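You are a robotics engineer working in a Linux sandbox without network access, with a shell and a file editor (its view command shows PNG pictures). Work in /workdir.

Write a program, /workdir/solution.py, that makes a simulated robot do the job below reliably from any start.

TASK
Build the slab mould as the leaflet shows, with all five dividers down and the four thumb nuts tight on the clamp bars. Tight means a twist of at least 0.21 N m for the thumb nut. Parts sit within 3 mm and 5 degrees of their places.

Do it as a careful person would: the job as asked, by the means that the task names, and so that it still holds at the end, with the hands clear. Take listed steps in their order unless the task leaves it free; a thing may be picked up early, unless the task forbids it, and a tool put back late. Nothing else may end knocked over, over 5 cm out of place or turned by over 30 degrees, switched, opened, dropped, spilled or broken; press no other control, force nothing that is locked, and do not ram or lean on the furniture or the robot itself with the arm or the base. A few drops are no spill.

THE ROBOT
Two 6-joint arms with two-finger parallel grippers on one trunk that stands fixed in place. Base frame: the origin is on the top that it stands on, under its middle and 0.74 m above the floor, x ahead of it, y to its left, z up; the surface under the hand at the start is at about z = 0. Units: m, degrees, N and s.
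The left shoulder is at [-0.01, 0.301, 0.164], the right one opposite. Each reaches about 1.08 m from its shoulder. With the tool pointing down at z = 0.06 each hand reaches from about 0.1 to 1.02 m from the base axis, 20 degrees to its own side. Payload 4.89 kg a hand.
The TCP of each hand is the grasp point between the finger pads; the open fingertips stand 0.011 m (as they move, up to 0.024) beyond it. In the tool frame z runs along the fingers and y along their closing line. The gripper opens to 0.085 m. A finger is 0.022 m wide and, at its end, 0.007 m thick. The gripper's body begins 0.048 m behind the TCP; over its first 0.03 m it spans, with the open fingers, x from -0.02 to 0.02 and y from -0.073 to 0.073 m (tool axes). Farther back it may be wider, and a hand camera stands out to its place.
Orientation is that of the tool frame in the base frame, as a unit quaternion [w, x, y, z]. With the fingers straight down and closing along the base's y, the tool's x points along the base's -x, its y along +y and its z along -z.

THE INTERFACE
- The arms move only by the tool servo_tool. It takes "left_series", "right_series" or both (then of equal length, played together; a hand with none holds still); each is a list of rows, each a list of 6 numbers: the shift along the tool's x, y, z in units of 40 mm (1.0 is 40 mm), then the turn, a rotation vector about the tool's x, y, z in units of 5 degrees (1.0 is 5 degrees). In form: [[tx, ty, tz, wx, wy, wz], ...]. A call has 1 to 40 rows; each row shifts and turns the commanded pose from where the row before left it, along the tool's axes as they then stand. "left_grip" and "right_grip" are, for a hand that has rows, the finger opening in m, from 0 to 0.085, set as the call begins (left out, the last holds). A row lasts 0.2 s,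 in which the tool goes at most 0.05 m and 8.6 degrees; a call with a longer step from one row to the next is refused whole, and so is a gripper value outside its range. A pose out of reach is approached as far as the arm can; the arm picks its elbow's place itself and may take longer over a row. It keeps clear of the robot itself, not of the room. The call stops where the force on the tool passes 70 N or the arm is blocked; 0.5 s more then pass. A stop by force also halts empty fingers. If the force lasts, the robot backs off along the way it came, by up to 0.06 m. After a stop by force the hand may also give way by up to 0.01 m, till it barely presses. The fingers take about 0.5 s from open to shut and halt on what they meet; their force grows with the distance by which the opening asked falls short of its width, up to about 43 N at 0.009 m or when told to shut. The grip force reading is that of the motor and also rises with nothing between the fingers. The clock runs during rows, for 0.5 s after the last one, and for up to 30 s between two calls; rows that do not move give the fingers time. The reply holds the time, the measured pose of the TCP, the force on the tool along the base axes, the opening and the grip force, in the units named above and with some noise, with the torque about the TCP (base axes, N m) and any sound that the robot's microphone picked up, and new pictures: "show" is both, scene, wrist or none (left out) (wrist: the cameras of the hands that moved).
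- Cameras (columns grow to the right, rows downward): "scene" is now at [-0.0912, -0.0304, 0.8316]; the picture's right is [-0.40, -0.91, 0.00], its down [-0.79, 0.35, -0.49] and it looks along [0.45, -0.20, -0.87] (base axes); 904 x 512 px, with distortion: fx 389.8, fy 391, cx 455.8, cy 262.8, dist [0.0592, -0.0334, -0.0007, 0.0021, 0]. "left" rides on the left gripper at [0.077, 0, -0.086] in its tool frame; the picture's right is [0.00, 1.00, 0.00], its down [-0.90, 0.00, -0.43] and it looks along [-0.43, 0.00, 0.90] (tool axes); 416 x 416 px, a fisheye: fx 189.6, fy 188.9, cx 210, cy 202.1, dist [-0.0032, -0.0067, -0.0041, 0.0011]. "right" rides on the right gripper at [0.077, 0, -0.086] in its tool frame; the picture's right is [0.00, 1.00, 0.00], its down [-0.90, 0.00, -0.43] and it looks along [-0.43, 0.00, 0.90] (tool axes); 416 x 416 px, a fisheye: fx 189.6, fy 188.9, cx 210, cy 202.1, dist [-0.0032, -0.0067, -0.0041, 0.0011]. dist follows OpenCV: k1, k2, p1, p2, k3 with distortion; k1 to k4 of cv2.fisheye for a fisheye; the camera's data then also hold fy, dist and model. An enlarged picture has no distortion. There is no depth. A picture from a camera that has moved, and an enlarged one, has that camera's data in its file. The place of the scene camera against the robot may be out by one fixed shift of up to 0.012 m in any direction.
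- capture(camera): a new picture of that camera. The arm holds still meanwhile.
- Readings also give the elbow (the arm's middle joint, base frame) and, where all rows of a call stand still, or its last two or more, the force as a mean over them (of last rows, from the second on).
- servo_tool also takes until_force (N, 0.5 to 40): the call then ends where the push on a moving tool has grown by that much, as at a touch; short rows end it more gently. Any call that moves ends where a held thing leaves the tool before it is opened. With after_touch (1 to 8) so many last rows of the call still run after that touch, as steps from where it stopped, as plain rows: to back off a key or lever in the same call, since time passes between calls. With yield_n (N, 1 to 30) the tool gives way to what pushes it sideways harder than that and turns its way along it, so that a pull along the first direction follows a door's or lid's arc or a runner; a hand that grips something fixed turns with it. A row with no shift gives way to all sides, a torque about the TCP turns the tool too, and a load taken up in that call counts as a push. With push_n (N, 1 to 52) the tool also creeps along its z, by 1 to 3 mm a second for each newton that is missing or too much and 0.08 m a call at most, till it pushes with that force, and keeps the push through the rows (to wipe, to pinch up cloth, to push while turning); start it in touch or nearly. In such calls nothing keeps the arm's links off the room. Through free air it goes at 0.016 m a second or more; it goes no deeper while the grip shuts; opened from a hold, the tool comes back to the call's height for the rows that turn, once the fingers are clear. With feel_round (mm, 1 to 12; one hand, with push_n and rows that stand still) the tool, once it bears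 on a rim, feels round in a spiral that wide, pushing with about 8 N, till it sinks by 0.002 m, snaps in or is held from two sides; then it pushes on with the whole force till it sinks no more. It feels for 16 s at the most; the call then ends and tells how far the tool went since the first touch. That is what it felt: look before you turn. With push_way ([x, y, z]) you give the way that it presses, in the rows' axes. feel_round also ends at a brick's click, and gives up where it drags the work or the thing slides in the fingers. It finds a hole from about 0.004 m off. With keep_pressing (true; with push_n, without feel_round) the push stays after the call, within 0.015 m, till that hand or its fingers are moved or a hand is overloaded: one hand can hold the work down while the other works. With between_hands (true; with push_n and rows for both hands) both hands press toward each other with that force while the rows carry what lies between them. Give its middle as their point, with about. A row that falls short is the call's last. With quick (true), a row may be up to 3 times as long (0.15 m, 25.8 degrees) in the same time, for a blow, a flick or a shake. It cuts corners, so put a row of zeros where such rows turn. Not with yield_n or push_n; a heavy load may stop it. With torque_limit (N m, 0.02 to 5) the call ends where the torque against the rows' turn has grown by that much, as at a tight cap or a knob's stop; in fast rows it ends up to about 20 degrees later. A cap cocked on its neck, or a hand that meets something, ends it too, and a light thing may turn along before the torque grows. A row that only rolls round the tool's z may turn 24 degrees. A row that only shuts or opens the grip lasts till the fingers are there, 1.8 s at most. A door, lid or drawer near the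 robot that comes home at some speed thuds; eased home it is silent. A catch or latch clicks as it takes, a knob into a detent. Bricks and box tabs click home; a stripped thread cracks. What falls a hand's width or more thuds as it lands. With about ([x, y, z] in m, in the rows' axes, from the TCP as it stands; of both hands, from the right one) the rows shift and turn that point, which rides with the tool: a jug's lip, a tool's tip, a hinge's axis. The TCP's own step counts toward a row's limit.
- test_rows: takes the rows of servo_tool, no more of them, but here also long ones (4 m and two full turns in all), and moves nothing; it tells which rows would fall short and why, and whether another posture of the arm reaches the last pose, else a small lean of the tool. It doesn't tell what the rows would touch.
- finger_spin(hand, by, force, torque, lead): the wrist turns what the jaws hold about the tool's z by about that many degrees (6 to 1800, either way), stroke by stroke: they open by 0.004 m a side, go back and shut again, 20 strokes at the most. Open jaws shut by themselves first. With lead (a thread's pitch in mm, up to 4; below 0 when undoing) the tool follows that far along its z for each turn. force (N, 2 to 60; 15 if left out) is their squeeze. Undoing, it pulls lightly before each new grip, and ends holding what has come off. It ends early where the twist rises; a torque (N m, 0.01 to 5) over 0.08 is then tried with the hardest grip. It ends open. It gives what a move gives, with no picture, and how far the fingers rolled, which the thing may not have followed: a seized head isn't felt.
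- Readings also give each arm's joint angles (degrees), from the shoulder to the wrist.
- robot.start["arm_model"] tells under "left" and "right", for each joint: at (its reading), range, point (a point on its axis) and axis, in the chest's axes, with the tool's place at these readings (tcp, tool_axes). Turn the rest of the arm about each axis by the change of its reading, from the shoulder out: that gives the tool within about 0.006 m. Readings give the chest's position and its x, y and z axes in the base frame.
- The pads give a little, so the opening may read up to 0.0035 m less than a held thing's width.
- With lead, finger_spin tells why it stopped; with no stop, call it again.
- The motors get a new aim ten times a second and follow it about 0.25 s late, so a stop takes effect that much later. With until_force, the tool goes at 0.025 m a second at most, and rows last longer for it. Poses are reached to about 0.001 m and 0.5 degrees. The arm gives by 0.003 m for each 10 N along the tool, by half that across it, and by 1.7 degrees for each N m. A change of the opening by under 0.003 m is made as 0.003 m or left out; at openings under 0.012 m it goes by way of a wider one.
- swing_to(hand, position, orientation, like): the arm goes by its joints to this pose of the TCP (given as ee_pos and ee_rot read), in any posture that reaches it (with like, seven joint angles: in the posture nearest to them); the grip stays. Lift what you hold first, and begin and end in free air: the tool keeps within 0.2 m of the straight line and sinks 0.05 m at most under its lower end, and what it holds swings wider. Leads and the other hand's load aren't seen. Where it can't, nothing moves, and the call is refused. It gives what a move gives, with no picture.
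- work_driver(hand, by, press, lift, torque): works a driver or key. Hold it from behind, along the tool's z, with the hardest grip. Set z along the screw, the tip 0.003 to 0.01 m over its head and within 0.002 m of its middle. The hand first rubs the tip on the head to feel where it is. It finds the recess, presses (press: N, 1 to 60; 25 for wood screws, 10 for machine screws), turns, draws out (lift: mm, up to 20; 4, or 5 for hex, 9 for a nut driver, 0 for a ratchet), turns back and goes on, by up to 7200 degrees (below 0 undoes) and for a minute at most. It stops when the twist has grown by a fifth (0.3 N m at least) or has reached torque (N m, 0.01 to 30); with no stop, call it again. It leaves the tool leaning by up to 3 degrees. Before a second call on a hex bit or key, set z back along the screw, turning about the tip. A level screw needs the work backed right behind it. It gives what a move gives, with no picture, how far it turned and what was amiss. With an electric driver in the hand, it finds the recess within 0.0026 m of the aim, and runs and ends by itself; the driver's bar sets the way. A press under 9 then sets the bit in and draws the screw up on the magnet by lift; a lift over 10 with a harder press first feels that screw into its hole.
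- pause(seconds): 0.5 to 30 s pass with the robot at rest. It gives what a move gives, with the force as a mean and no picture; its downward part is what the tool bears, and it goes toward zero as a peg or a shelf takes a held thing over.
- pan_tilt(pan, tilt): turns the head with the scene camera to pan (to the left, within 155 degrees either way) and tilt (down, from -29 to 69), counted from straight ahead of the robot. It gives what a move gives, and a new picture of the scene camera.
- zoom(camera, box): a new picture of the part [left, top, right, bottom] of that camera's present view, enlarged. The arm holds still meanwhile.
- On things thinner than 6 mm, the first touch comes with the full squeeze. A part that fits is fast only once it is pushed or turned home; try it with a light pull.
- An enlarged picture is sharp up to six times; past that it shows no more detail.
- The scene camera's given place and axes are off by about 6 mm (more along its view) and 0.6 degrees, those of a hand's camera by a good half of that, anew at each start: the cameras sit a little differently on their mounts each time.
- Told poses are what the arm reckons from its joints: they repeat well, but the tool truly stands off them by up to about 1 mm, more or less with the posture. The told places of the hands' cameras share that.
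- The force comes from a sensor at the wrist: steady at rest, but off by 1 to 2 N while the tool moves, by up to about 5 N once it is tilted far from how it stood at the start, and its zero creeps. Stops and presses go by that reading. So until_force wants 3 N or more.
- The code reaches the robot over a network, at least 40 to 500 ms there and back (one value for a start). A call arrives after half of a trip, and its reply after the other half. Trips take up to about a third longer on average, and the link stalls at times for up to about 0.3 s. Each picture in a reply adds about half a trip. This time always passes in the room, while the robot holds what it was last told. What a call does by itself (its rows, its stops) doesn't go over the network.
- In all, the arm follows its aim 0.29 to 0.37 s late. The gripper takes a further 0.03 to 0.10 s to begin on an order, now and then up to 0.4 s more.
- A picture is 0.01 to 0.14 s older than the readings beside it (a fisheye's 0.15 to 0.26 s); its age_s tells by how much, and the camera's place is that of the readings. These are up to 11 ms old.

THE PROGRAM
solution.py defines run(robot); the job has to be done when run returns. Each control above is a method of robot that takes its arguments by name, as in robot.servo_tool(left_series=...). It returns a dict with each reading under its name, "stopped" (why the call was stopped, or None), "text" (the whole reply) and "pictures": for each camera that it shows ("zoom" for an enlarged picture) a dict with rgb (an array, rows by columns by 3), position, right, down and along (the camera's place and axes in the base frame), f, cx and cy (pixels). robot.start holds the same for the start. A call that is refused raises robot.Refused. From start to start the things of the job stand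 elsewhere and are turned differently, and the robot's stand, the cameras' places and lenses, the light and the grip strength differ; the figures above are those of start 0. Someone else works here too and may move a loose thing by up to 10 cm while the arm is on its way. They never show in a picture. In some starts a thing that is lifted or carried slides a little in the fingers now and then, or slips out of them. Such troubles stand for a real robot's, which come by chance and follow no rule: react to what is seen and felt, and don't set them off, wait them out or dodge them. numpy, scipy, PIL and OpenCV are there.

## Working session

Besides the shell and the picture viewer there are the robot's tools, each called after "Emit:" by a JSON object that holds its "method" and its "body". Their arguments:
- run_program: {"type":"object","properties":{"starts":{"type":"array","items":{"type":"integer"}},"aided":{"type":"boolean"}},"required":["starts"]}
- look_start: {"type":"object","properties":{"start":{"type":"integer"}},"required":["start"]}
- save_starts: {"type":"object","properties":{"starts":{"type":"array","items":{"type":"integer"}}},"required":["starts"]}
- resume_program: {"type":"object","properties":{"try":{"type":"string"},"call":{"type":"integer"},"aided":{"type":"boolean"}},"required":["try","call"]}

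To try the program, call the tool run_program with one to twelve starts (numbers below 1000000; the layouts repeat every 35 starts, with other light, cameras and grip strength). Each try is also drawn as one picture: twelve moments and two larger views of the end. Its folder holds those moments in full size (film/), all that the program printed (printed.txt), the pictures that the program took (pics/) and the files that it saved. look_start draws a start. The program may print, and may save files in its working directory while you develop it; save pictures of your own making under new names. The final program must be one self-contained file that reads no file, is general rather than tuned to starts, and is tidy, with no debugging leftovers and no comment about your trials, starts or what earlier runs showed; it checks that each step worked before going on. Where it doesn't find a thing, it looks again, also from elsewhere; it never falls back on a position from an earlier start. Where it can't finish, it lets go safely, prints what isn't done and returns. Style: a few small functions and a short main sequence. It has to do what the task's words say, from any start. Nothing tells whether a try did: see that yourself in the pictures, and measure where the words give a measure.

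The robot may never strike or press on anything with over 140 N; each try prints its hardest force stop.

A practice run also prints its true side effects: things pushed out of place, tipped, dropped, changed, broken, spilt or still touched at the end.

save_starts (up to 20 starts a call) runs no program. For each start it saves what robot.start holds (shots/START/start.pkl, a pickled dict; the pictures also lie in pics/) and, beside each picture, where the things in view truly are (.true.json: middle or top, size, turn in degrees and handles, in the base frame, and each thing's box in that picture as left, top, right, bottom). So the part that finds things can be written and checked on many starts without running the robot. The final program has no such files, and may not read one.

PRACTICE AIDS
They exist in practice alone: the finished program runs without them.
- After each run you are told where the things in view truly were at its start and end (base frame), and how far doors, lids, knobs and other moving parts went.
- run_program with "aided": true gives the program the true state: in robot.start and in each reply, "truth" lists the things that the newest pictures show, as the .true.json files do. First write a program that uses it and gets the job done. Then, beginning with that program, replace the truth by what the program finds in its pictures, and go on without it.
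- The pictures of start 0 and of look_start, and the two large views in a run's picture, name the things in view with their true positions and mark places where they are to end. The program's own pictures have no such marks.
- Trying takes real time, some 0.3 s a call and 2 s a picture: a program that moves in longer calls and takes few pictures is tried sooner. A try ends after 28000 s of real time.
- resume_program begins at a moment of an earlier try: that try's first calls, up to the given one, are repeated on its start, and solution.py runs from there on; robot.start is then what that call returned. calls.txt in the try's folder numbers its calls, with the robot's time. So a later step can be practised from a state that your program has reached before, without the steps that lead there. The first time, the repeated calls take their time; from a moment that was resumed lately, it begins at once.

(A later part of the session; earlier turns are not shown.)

View /workdir/dev/m.jpg

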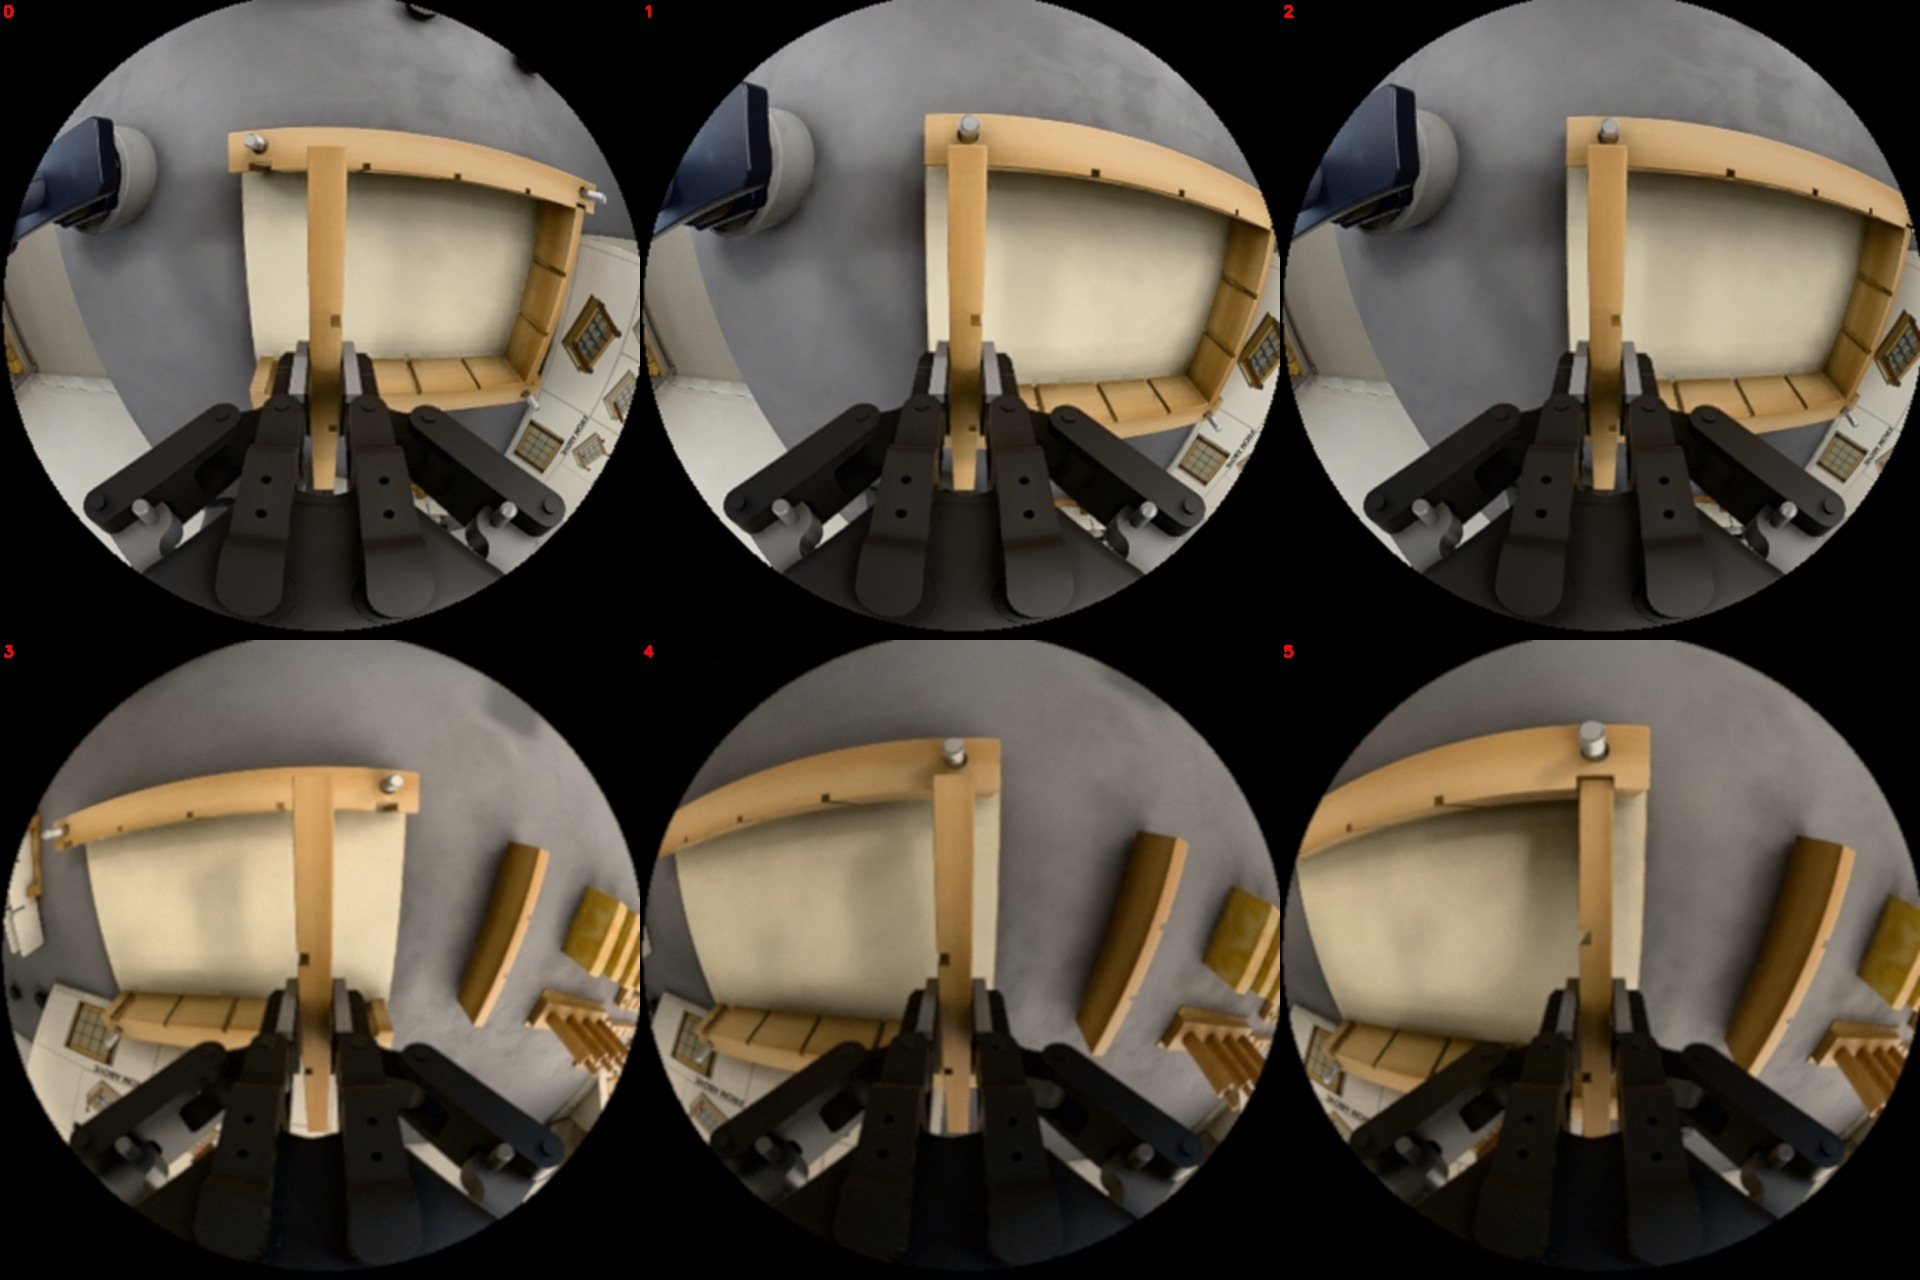

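```bash
cd /workdir && wc -l src/*.py && cat src/10_parts.py src/15_body.py src/20_fit.py
```

```text
   155 src/10_parts.py
   112 src/15_body.py
   170 src/20_fit.py
   128 src/25_find.py
   167 src/27_fallen.py
   101 src/30_arm.py
   162 src/35_bench.py
   215 src/40_plan.py
    82 src/45_look.py
   431 src/50_job.py
   169 src/55_recover.py
   104 src/60_main.py
  1996 total
"""Build the slab mould: side boards, end boards, dividers, clamp bars, thumb nuts.

Lengths are in metres and angles in degrees. A pose is a 4 x 4 matrix in the robot's base frame. A part's own
frame lies in the middle of its underside, x along it and z up. A hand's frame is its tool frame turned so that
z points up when the fingers point down; its camera then sits on the -x side.
"""
import itertools
from collections import namedtuple
from contextlib import suppress
from functools import cached_property

import cv2
import numpy as np
from numpy.linalg import inv, norm
from scipy.ndimage import distance_transform_edt
from scipy.optimize import linear_sum_assignment
from scipy.spatial.transform import Rotation

MM = 1e-3


# ---------------------------------------------------------------- poses

def pose(x=0., y=0., z=0., yaw=0., pitch=0., roll=0.):
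    (ca, cb, cc), (sa, sb, sc) = np.cos(np.radians([yaw, pitch, roll])), np.sin(np.radians([yaw, pitch, roll]))
    return np.array([[ca * cb, ca * sb * sc - sa * cc, ca * sb * cc + sa * sc, x],
                     [sa * cb, sa * sb * sc + ca * cc, sa * sb * cc - ca * sc, y],
                     [-sb, cb * sc, cb * cc, z],
                     [0., 0., 0., 1.]])


def frame(axes, origin):
    T = np.eye(4)
    T[:3, :3], T[:3, 3] = axes, origin
    return T


def apply(T, points):
    return np.asarray(points) @ T[:3, :3].T + T[:3, 3]


def raised(T, dz):
    return pose(z=dz) @ T


def yaw_of(T):
    return np.degrees(np.arctan2(T[1, 0], T[0, 0]))


def tilt_of(T):
    return np.degrees(np.arccos(np.clip(T[2, 2], -1, 1)))


def wrap(angle, period=360):
    return (angle + period / 2) % period - period / 2


def gap(A, B):
    """Distance and angle between two poses."""
    return norm(A[:3, 3] - B[:3, 3]), np.degrees(Rotation.from_matrix(A[:3, :3].T @ B[:3, :3]).magnitude())


# ---------------------------------------------------------------- the parts

def strokes(corners, step=7, closed=True):
    """A polygon (mm) cut into short strokes of five points each (m)."""
    corners, out = np.array(corners, float), []
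    for a, b in zip(corners, np.roll(corners, -1, 0) if closed else corners[1:]):
        n = max(1, round(norm(b - a) / step))
        out += [a + (b - a) * ((i + np.linspace(.2, .8, 5)) / n)[:, None] for i in range(n)]
    return np.array(out) * MM


def ring(x, y, z, radius, count=12):
    turn = (np.arange(count)[:, None] + np.linspace(.2, .8, 5)) * 2 * np.pi / count
    return np.stack([x + radius * np.cos(turn), y + radius * np.sin(turn), z + 0 * turn], -1) * MM


def top_face(length, width, z, grooves=()):
    """Outline of a top face with grooves (x, width, depth) in its +y side."""
    x, y = length / 2, width / 2
    corners = [(x, -y, z), (-x, -y, z), (-x, 0, z), (-x, y, z)]
    for at, wide, deep in grooves:
        a, b = at - wide / 2, at + wide / 2
        corners += [(a, y, z), (a, y - deep, z), (b, y - deep, z), (b, y, z)]
    return strokes(corners + [(x, y, z), (x, 0, z)])


def divider_top(length, slots=()):
    """The upper edge of a divider, whose corners are chamfered."""
    stops = [2 - length / 2, *(x + side for x in slots for side in (-4.3, 4.3)), length / 2 - 2]
    return ([strokes([(a, y, 44), (b, y, 44)], closed=False) for a, b in zip(stops[::2], stops[1::2]) for y in (-1.5, 1.5)]
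            + [strokes([(x, -1.5, 42), (x, 1.5, 42)], 1.5, closed=False) for x in (-length / 2, length / 2)])


class Kind:
    """A kind of part: how many there are, their size, their tint and the edges by which they are known."""

    def __init__(self, name, count, size, tint, edges, foot=0):
        self.name, self.count, self.tint, self.edges = name, count, tint, np.concatenate(edges)
        self.size, self.foot = np.array(size) * MM, foot * MM
        self.length, self.width, self.height = self.size
        self.standing = self

    def box(self, T):
        return T @ pose(z=self.height / 2), self.size / 2


class Fallen(Kind):
    """A kind of part as it lies when it has fallen over. step is the pose in its frame that a quarter turn makes level,
    and righted the kind that it then is."""

    def __init__(self, righted, size, step):
        super().__init__(righted.name, 0, size / MM, righted.tint, [righted.edges])
        self.righted, self.step, self.standing = righted, step, righted.standing


SIDE_GROOVES = [(-123, 13.6, 4.8), (-58.5, 4.6, 3.8), (0, 4.6, 3.8), (58.5, 4.6, 3.8), (123, 13.6, 4.8)]
BASE = Kind("base", 1, (300, 232, 16), "pale", [top_face(299.3, 231.3, 16)])
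SIDE = Kind("side board", 2, (286, 26, 50), "wood",
            [top_face(286, 26, 50, SIDE_GROOVES), ring(-123, -2, 50, 4.8), ring(123, -2, 50, 4.8)])
END = Kind("end board", 2, (176, 12, 50), "wood", [top_face(176, 12, 50, [(-28, 4.6, 3.8), (28, 4.6, 3.8)])])
LONG = Kind("long divider", 2, (240, 3, 44), "pale", divider_top(240, (-58.5, 0, 58.5)), foot=6)
CROSS = Kind("cross divider", 3, (174, 3, 44), "blue", divider_top(174), foot=6)
BAR = Kind("clamp bar", 2, (226, 24, 12), "brown", [top_face(226, 24, 12), ring(-99, 0, 12, 4.8), ring(99, 0, 12, 4.8)])
NUT = Kind("thumb nut", 4, (30, 30, 17), "dark", [ring(0, 0, 17, 14.6, 24), ring(0, 0, 17, 4.6, 16)])
ORDER = (SIDE, END, LONG, CROSS, BAR, NUT)

LYING = {kind: Fallen(kind, kind.size[[0, 2, 1]], pose(0, -kind.height / 2, kind.width / 2, roll=-90)) for kind in ORDER[:-1]}
KNOB = .011    # the height of the middle of a nut's knob
NUT_ON_SIDE = Fallen(NUT, NUT.size[::-1], pose(-KNOB, 0, .015, pitch=90))
NUT_ON_HEAD = Fallen(NUT_ON_SIDE, NUT.size, pose(-.015, 0, NUT.height - KNOB, pitch=90))
SLOTS = {LONG: [(x, 0, .033) for x in (-.0585, 0, .0585)], CROSS: [(x, 0, .011) for x in (-.028, .028)]}
STUD_TOP, RIM = .092, .066
LEAD, TWIST = 1.25, .3    # the studs' pitch in mm, and the N m to which the nuts are tightened
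STUDS = np.array([(x, y, 0.) for x in (-.123, .123) for y in (-.099, .099)])
SEATS = {SIDE: [pose(0, -.097, .016), pose(0, .097, .016, 180)],
         END: [pose(-.123, 0, .016, -90), pose(.123, 0, .016, 90)],
         LONG: [pose(0, y, .016) for y in (-.028, .028)],
         CROSS: [pose(x, 0, .016, 90) for x in (0, -.0585, .0585)],
         BAR: [pose(x, 0, RIM, 90) for x in (-.123, .123)],
         NUT: [pose(x, y, .078) for x, y, _ in STUDS]}


class Part:
    def __init__(self, kind, T):
        self.kind, self.pose = kind, T
        self.slot = None    # which of its kind's seats it has taken
        self.seat = None    # its pose on the base, once it is built in

    @property
    def box(self):
        return self.kind.box(self.pose)


# ---------------------------------------------------------------- the robot's body as balls

TIP = 25 * MM    # how far nearly shut fingers reach below the hand's origin
PAD = 9.4 * MM    # half the width of a finger's pad
EYE = np.array([-.077, 0, .086])    # the camera in the hand's frame
NO_LOAD = np.empty((0, 4))
POLE = np.array([(0, 0, .04, .052)] + [(-.22 * max(0, z - .1), 0, z, .032) for z in np.arange(.09, .7, .04)]
                + [(-.1, 0, .82, .1)])


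def shortening(opening):
    """How much less far the fingers reach when they are open."""
    return .012 * (opening / .085) ** 2.5


def hand_balls(opening):
    """Balls (x, y, z, radius) that fill the gripper, in the hand's frame; the last two are its camera."""
    w, up = opening / 2 / MM, shortening(opening) / MM
    finger = [(x, w + 3.5, up - 20.5, 4.5) for x in (-7, 0, 7)]
    finger += [(x, w + 6.5, up + z, 7.5) for x in (-5, 5) for z in (-12, 0, 12)]
    finger += [(x, y, z, 13) for x in (-6, 6) for y, z in ((w + 20, up + 27), (w / 2 + 36, 50), (w / 5 + 49, 71))]
    finger += [(x, w * .7 + 7, 40, 14) for x in (-9, 9)]
    rest = [(0, 0, 76, 36), (0, 0, 110, 46), (0, 0, 150, 46), (0, 0, 195, 48), (0, 0, 242, 58),
            (-83, 0, 104, 22), (-55, 0, 125, 22)]
    return np.array([(x, s * y, z, r) for s in (-1, 1) for x, y, z, r in finger] + rest) * MM


def part_balls(kind, margin=.005):
    """Balls that fill a part and a margin round it, in its own frame."""
    r = max(kind.width / 2, .008)
    xs = np.linspace(-1, 1, 1 + int(kind.length / .032) * 2) * (kind.length / 2 - r)
    zs = (.008, kind.height - .008) if kind.height > .02 else (kind.height / 2,)
    return np.array([(x, 0, z, r + margin) for x in xs for z in zs])


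def carried(T, balls):
    """Balls of a moving frame at each of its poses."""
    T = np.asarray(T)
    centres = balls[:, :3] @ np.swapaxes(T[..., :3, :3], -1, -2) + T[..., None, :3, 3]
    return np.concatenate([centres, balls[:, 3:] + 0 * centres[..., :1]], -1)


def ball_overlap(a, b):
    """How deep two sets of balls cut into each other, for each pose."""
    square = (a[..., None, :3] ** 2).sum(-1) + (b[..., None, :, :3] ** 2).sum(-1)
    apart = np.sqrt(abs(square - 2 * a[..., :3] @ np.swapaxes(b[..., :3], -1, -2)))
    return (a[..., None, 3] + b[..., None, :, 3] - apart).max((-1, -2))


def box_overlap(balls, boxes):
    """How deep balls cut into boxes (pose, half size), for each pose."""
    deepest = np.full(len(balls), -1.)
    low, high = (balls[..., :3] - balls[..., 3:]).min(0), (balls[..., :3] + balls[..., 3:]).max(0)
    for T, half in boxes:
        extent = abs(T[:3, :3]) @ half + .05
        near = balls[:, ((low < T[:3, 3] + extent) & (high > T[:3, 3] - extent)).all(1)]
        out = abs((near[..., :3] - T[:3, 3]) @ T[:3, :3]) - half
        apart = np.sqrt((np.maximum(out, 0) ** 2).sum(-1)) + np.minimum(out.max(-1), 0)
        deepest = np.maximum(deepest, (near[..., 3] - apart).max(-1, initial=-1))
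    return deepest


class Linkage:
    """Where an arm's links are for given poses of its hand, with the elbow up."""

    def __init__(self, shoulder):
        self.shoulder, self.sign = shoulder, -np.sign(shoulder[1])
        self.column = np.array([(*shoulder - [0, 0, drop], .086) for drop in (0, .05, .1, .15)])

    def heading(self, hands):
        wrist = hands[..., :3, 3] + .242 * hands[..., :3, 2] - self.shoulder
        aside = np.arcsin(np.minimum(1, .127 / norm(wrist[..., :2], axis=-1)))
        return np.degrees(np.arctan2(wrist[..., 1], wrist[..., 0]) - self.sign * aside)

    def twist(self, hands):
        """How far the hand is turned against the arm."""
        return wrap(np.degrees(np.arctan2(hands[..., 1, 0], hands[..., 0, 0])) - self.heading(hands))

    def links(self, hands):
        """Balls of the wrist, of the forearm and of the upper arm, and how far each pose is out of range."""
        turn = np.radians(self.heading(hands))
        ahead = np.stack([np.cos(turn), np.sin(turn), 0 * turn], 1)
        aside = self.sign * np.cross([0, 0, 1], ahead)
        wrist = hands[:, :3, 3] + .242 * hands[:, :3, 2]
        pin = self.sign * np.cross(aside, hands[:, :3, 2])
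        pin /= norm(pin, axis=1)[:, None] + 1e-9
        corner = wrist - .1 * pin
        end = corner - .127 * aside
        span = norm(end - self.shoulder, axis=1)
        rise = (np.arctan2(end[:, 2] - self.shoulder[2], ((end - self.shoulder) * ahead).sum(1))
                + np.arccos(np.clip((.425 ** 2 + span ** 2 - .392 ** 2) / (.85 * span), -1, 1)))
        upper = ahead * np.cos(rise)[:, None] + np.outer(np.sin(rise), [0, 0, 1])
        elbow, top = self.shoulder + .425 * upper, self.shoulder + .137 * aside
        roll = np.degrees(np.arccos(np.clip((pin * hands[:, :3, 0]).sum(1), -1, 1)))
        excess = np.max([span - .808, .125 - span, .165 - norm((wrist - self.shoulder)[:, :2], axis=1),
                         (roll - 168) * 2 * MM], 0)
        groups = ([(wrist - .05 * pin, .05), (corner, .058), (corner - .045 * aside, .058), (end + .04 * aside, .058)],
                  [(end + (elbow - end) * s, .062 + .015 * s) for s in np.linspace(0, 1, 7)],
                  [(top + upper * s, .088) for s in (0, .03, .06, .1, .15, .22, .32, .425)])
        return *[np.stack([np.c_[c, r + 0 * span] for c, r in group], 1) for group in groups], excess

    def balls(self, hands, opening, load=NO_LOAD):
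        """The balls of load, hand and arm at each pose, and how far the arm there is in its own way."""
        hands = np.asarray(hands)
        wrist, forearm, upper, excess = self.links(hands)
        outer = np.concatenate([carried(hands, np.r_[load, hand_balls(opening)]), wrist], 1)
        every = np.concatenate([outer, forearm, upper], 1)
        every[:, -8:-6, 3] += 3 * MM    # the shoulder passes low over the table
        return every, np.max([excess, ball_overlap(outer, upper) + .008, ball_overlap(outer, self.column) + .008,
                              ball_overlap(every, POLE) + .005], 0)


# ---------------------------------------------------------------- fitting edges in a picture

def camera_pose(picture):
    axes = np.array([picture["right"], picture["down"], picture["along"]]).T
    return frame(Rotation.from_matrix(axes).as_matrix(), picture["position"])


def hidden(eye, points, boxes):
    """Which points lie behind one of the boxes (pose, half size), seen from the eye."""
    out = np.zeros(len(points), bool)
    for T, half in boxes:
        start, half = apply(inv(T), eye), half - .4 * MM
        way = apply(inv(T), points) - start + 1e-12
        a, b = (-half - start) / way, (half - start) / way
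        enter, leave = np.minimum(a, b).max(1), np.maximum(a, b).min(1)
        out |= (enter < leave) & (enter < 1) & (leave > 0)
    return out


class View:
    """A picture of a hand camera, with the pose of the hand and the balls of the robot that may block it."""

    def __init__(self, picture, arm):
        self.lens, self.arm, self.rgb = picture, arm, picture["rgb"]
        self.hand = frame((camera_pose(picture) @ inv(arm.bracket))[:3, :3], arm.pose[:3, 3])
        self.told = self.hand @ arm.bracket
        self.body = np.concatenate([arm.body(), arm.other.body(), POLE[:3]])
        self.image = cv2.GaussianBlur(255 * (self.rgb.astype(np.float32) / 255 + .02) ** .7, (0, 0), .6)

    @property
    def camera(self):
        return self.told @ self.arm.mount

    @cached_property
    def clear(self):
        """The pixels that show something other than the robot."""
        lens, size = self.lens, self.rgb.shape[1::-1]
        u, v = np.meshgrid(*[np.arange(1.5, n, 4) for n in size])
        x, y = (u - lens["cx"]) / lens["f"], (v - lens["cy"]) / lens.get("fy", lens["f"])
        r = np.hypot(x, y) + 1e-9
        off = r if lens.get("model") == "fisheye" else np.arctan(r)
        rays = np.stack([x / r * np.sin(off), y / r * np.sin(off), np.cos(off)], -1)
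        balls = carried(inv(self.told), self.body)
        balls = balls[norm(balls[:, :3], axis=1) > balls[:, 3] + .03]
        blocked = (rays @ balls[:, :3].T > np.sqrt((balls[:, :3] ** 2).sum(1) - balls[:, 3] ** 2)).any(-1)
        return np.pad(cv2.resize(np.float32(blocked | (off > 1.05)), size)[2:-2, 2:-2] < .3, 2)

    @cached_property
    def tints(self):
        """For each tint, how strongly each pixel shows it, with the grey table as the measure."""
        colour = np.log(cv2.GaussianBlur(self.rgb.astype(np.float32), (0, 0), .7) + 10)
        table = self.from_above(colour, pose(.38, self.told[1, 3]), .01, 32).reshape(-1, 3)
        table = table[table[:, 1] >= np.nanpercentile(table[:, 1], 15)]
        table = table[np.argsort(table[:, 0] - table[:, 2])[len(table) // 10:len(table) * 4 // 10 + 1]]
        red, light, blue = np.moveaxis(colour - table.mean(0), -1, 0)
        warm = red - blue
        return {"pale": 3 * light - 3 * np.minimum(abs(warm - .18), .6),
                "white": (3 * light + 1) * (abs(warm - .18) < .33),
                "wood": np.clip(5 * warm - .8, 0, 1) * np.clip(2.5 + 3 * light, .8, 4),
                "brown": np.clip(7 * (red - light), 0, 2.2) * np.clip(3 * light + 4.5, 0, 1),
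                "blue": np.clip(-5 * warm - .3, 0, 1) * np.clip(3 + 2 * light, 1, 4),
                "dark": -2.5 * light - 4 * np.maximum(abs(warm - .15) - .4, 0),
                "coloured": np.float32((abs(warm - .03) > .33) & (light > -1.1))}

    def pixels(self, points):
        """Pixels of points in the camera's frame."""
        lens, (x, y, z) = self.lens, np.moveaxis(points, -1, 0)
        if lens.get("model") == "fisheye":
            r = np.hypot(x, y) + 1e-12
            t = np.arctan2(r, z)
            scale = np.where(t < 1.1, t * np.polyval([*lens["dist"][::-1], 1], t * t), 9) / r
        else:
            scale = 1 / np.maximum(z, 1e-3)
        return np.stack([lens["f"] * x * scale + lens["cx"], lens.get("fy", lens["f"]) * y * scale + lens["cy"]], -1)

    def project(self, points):
        return self.pixels(apply(inv(self.camera), points))

    def sample(self, image, points):
        """The image's values where it shows the points; NaN where those are out of sight."""
        u, v = np.clip(np.round(self.project(points)), 0, np.array(self.rgb.shape[1::-1]) - 1).astype(int).T
        return np.where(self.clear[v, u], image[v, u], np.nan)

    def sees(self, points, boxes=()):
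        return (self.sample(self.clear, points) == 1) & ~hidden(self.camera[:3, 3], points, boxes)

    def from_above(self, image, T, cell, count):
        """The image laid on the x-y plane of T, count cells to each side; NaN where that is out of sight."""
        x, y = np.meshgrid(*[np.arange(-count, count + 1) * cell] * 2)
        uv = np.float32(self.project(apply(T, np.stack([x, y, 0 * x], -1))))
        plan = cv2.remap(image, uv, None, cv2.INTER_LINEAR)
        plan[cv2.remap(np.uint8(self.clear), uv, None, cv2.INTER_NEAREST) == 0] = np.nan
        return plan

    def contrast(self, uv, reach):
        """Normals of strokes (pixels), steps across them and the colour change at each step."""
        along = uv[:, -1] - uv[:, 0]
        normal = along[:, ::-1] * [1, -1] / (norm(along, axis=1)[:, None] + 1e-9)
        steps = np.arange(-np.ceil(reach) - 1, np.ceil(reach) + 1.1, .5)
        grid = (uv[:, :, None] + normal[:, None, None] * steps[:, None]).astype(np.float32)
        colour = cv2.remap(self.image, grid.reshape(-1, len(steps), 2), None, cv2.INTER_CUBIC,
                           borderMode=cv2.BORDER_REPLICATE).reshape(len(uv), 5, len(steps), 3).mean(1)
        return normal, steps[1:-1], norm(colour[:, 2:] - colour[:, :-2], axis=2)

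    def nearest_edges(self, uv, reach):
        """For strokes (pixels): the edge point that lies across each, its normal, and whether there is one."""
        normal, steps, change = self.contrast(uv, reach)
        a, b, c = change[:, :-2], change[:, 1:-1], change[:, 2:]
        worth = (b >= a) * (b > c) * (b > 4) * np.sqrt(b) * np.exp(-1.5 * (steps[1:-1] / reach) ** 2)
        best = np.arange(len(uv)), worth.argmax(1)
        a, b, c = a[best], b[best], c[best]
        shift = steps[1:-1][best[1]] + .25 * np.clip((a - c) / (a - 2 * b + c - 1e-6), -2, 2)
        return uv[:, 2] + normal * shift[:, None], normal, worth[best] > 0


def refine(looks, spread, reaches, start=None):
    """Robust least squares on edges. A look is a view with a function from the unknowns to strokes in its camera's
    frame. Returns the unknowns and, for each stroke, whether it ends up on an edge."""
    spread = np.array(spread, float)
    x = np.zeros(len(spread)) if start is None else start / spread
    for reach in reaches:
        found = [view.nearest_edges(view.pixels(model(x * spread)), reach) for view, model in looks]
        there = np.concatenate([f[2] for f in found])

        def misses(at):
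            return np.concatenate([((view.pixels(model(at * spread)[:, 2]) - point) * normal).sum(1)
                                   for (view, model), (point, normal, _) in zip(looks, found)])
        miss = misses(x)
        slope = np.array([(misses(x + e * 1e-3) - miss) * 1e3 for e in np.eye(len(x))]).T
        there &= abs(slope).max(1) < 1e3
        step, scale = np.zeros(len(x)), max(.5, reach / 3)
        for _ in range(6):
            weight = there / (1 + ((miss + slope @ step) / scale) ** 2) / scale ** 2
            step = -np.linalg.solve(slope.T @ (slope * weight[:, None]) + np.eye(len(x)), slope.T @ (weight * miss) + x)
        x = x + step
    return x * spread, there & (abs(miss + slope @ step) < 1.2)


def sweep(view, model, spans):
    """Try a grid of the unknowns within their spans and return the point with the most edge under the strokes."""
    uv = view.pixels(model(np.zeros(len(spans))))
    flow = np.array([(view.pixels(model(e * 1e-3)[:, 2]) - uv[:, 2]) * 1e3 for e in np.diag(spans)])
    keep = abs(flow).max((0, 2)) < 1e3
    uv, flow = uv[keep], flow[:, keep]
    normal, steps, change = view.contrast(uv, min(70, norm(flow, axis=2).sum(0).max()))
    flow = (flow * normal).sum(2)
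    counts = np.clip(np.ceil(np.percentile(abs(flow), 98, axis=1) / 1.2), 0, 18).astype(int)
    grid = np.array(list(itertools.product(*[np.arange(-n, n + 1) / max(n, 1) for n in counts])), np.float32)
    worth = cv2.blur(change / (change + 25), (3, 1))
    index = np.clip((grid @ flow.astype(np.float32) - np.float32(steps[0])) * 2 + .5, 0, len(steps) - 1).astype(int)
    score = worth[np.arange(len(uv)), index].sum(1) - .3 * (grid ** 2).sum(1)
    return grid[score.argmax()] * spans


def fit(views, edges, T, spread, boxes=(), search=None, reaches=(6, 4, 2, 2)):
    """Pose near T that lays the edges on the pictures, and the share of them that is borne out. spread says how far
    each of x, y, z, yaw, pitch and roll may be out; search gives spans to be tried through first."""
    names, looks = list(spread), []
    for view in views:
        shown = edges[view.sees(apply(T, edges[:, 2]), boxes)]
        if len(shown) >= 6:
            looks.append((view, lambda x, shown=shown, start=inv(view.camera) @ T:
                          apply(start @ pose(**dict(zip(names, x))), shown)))
    if not looks:
        return T, 0.
    start = sweep(*looks[0], np.array([search.get(name, 0.) for name in names])) if search else None
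    x, good = refine(looks, list(spread.values()), (3, 2, 2) if search else reaches, start)
    return T @ pose(**dict(zip(names, x))), good.mean()
```

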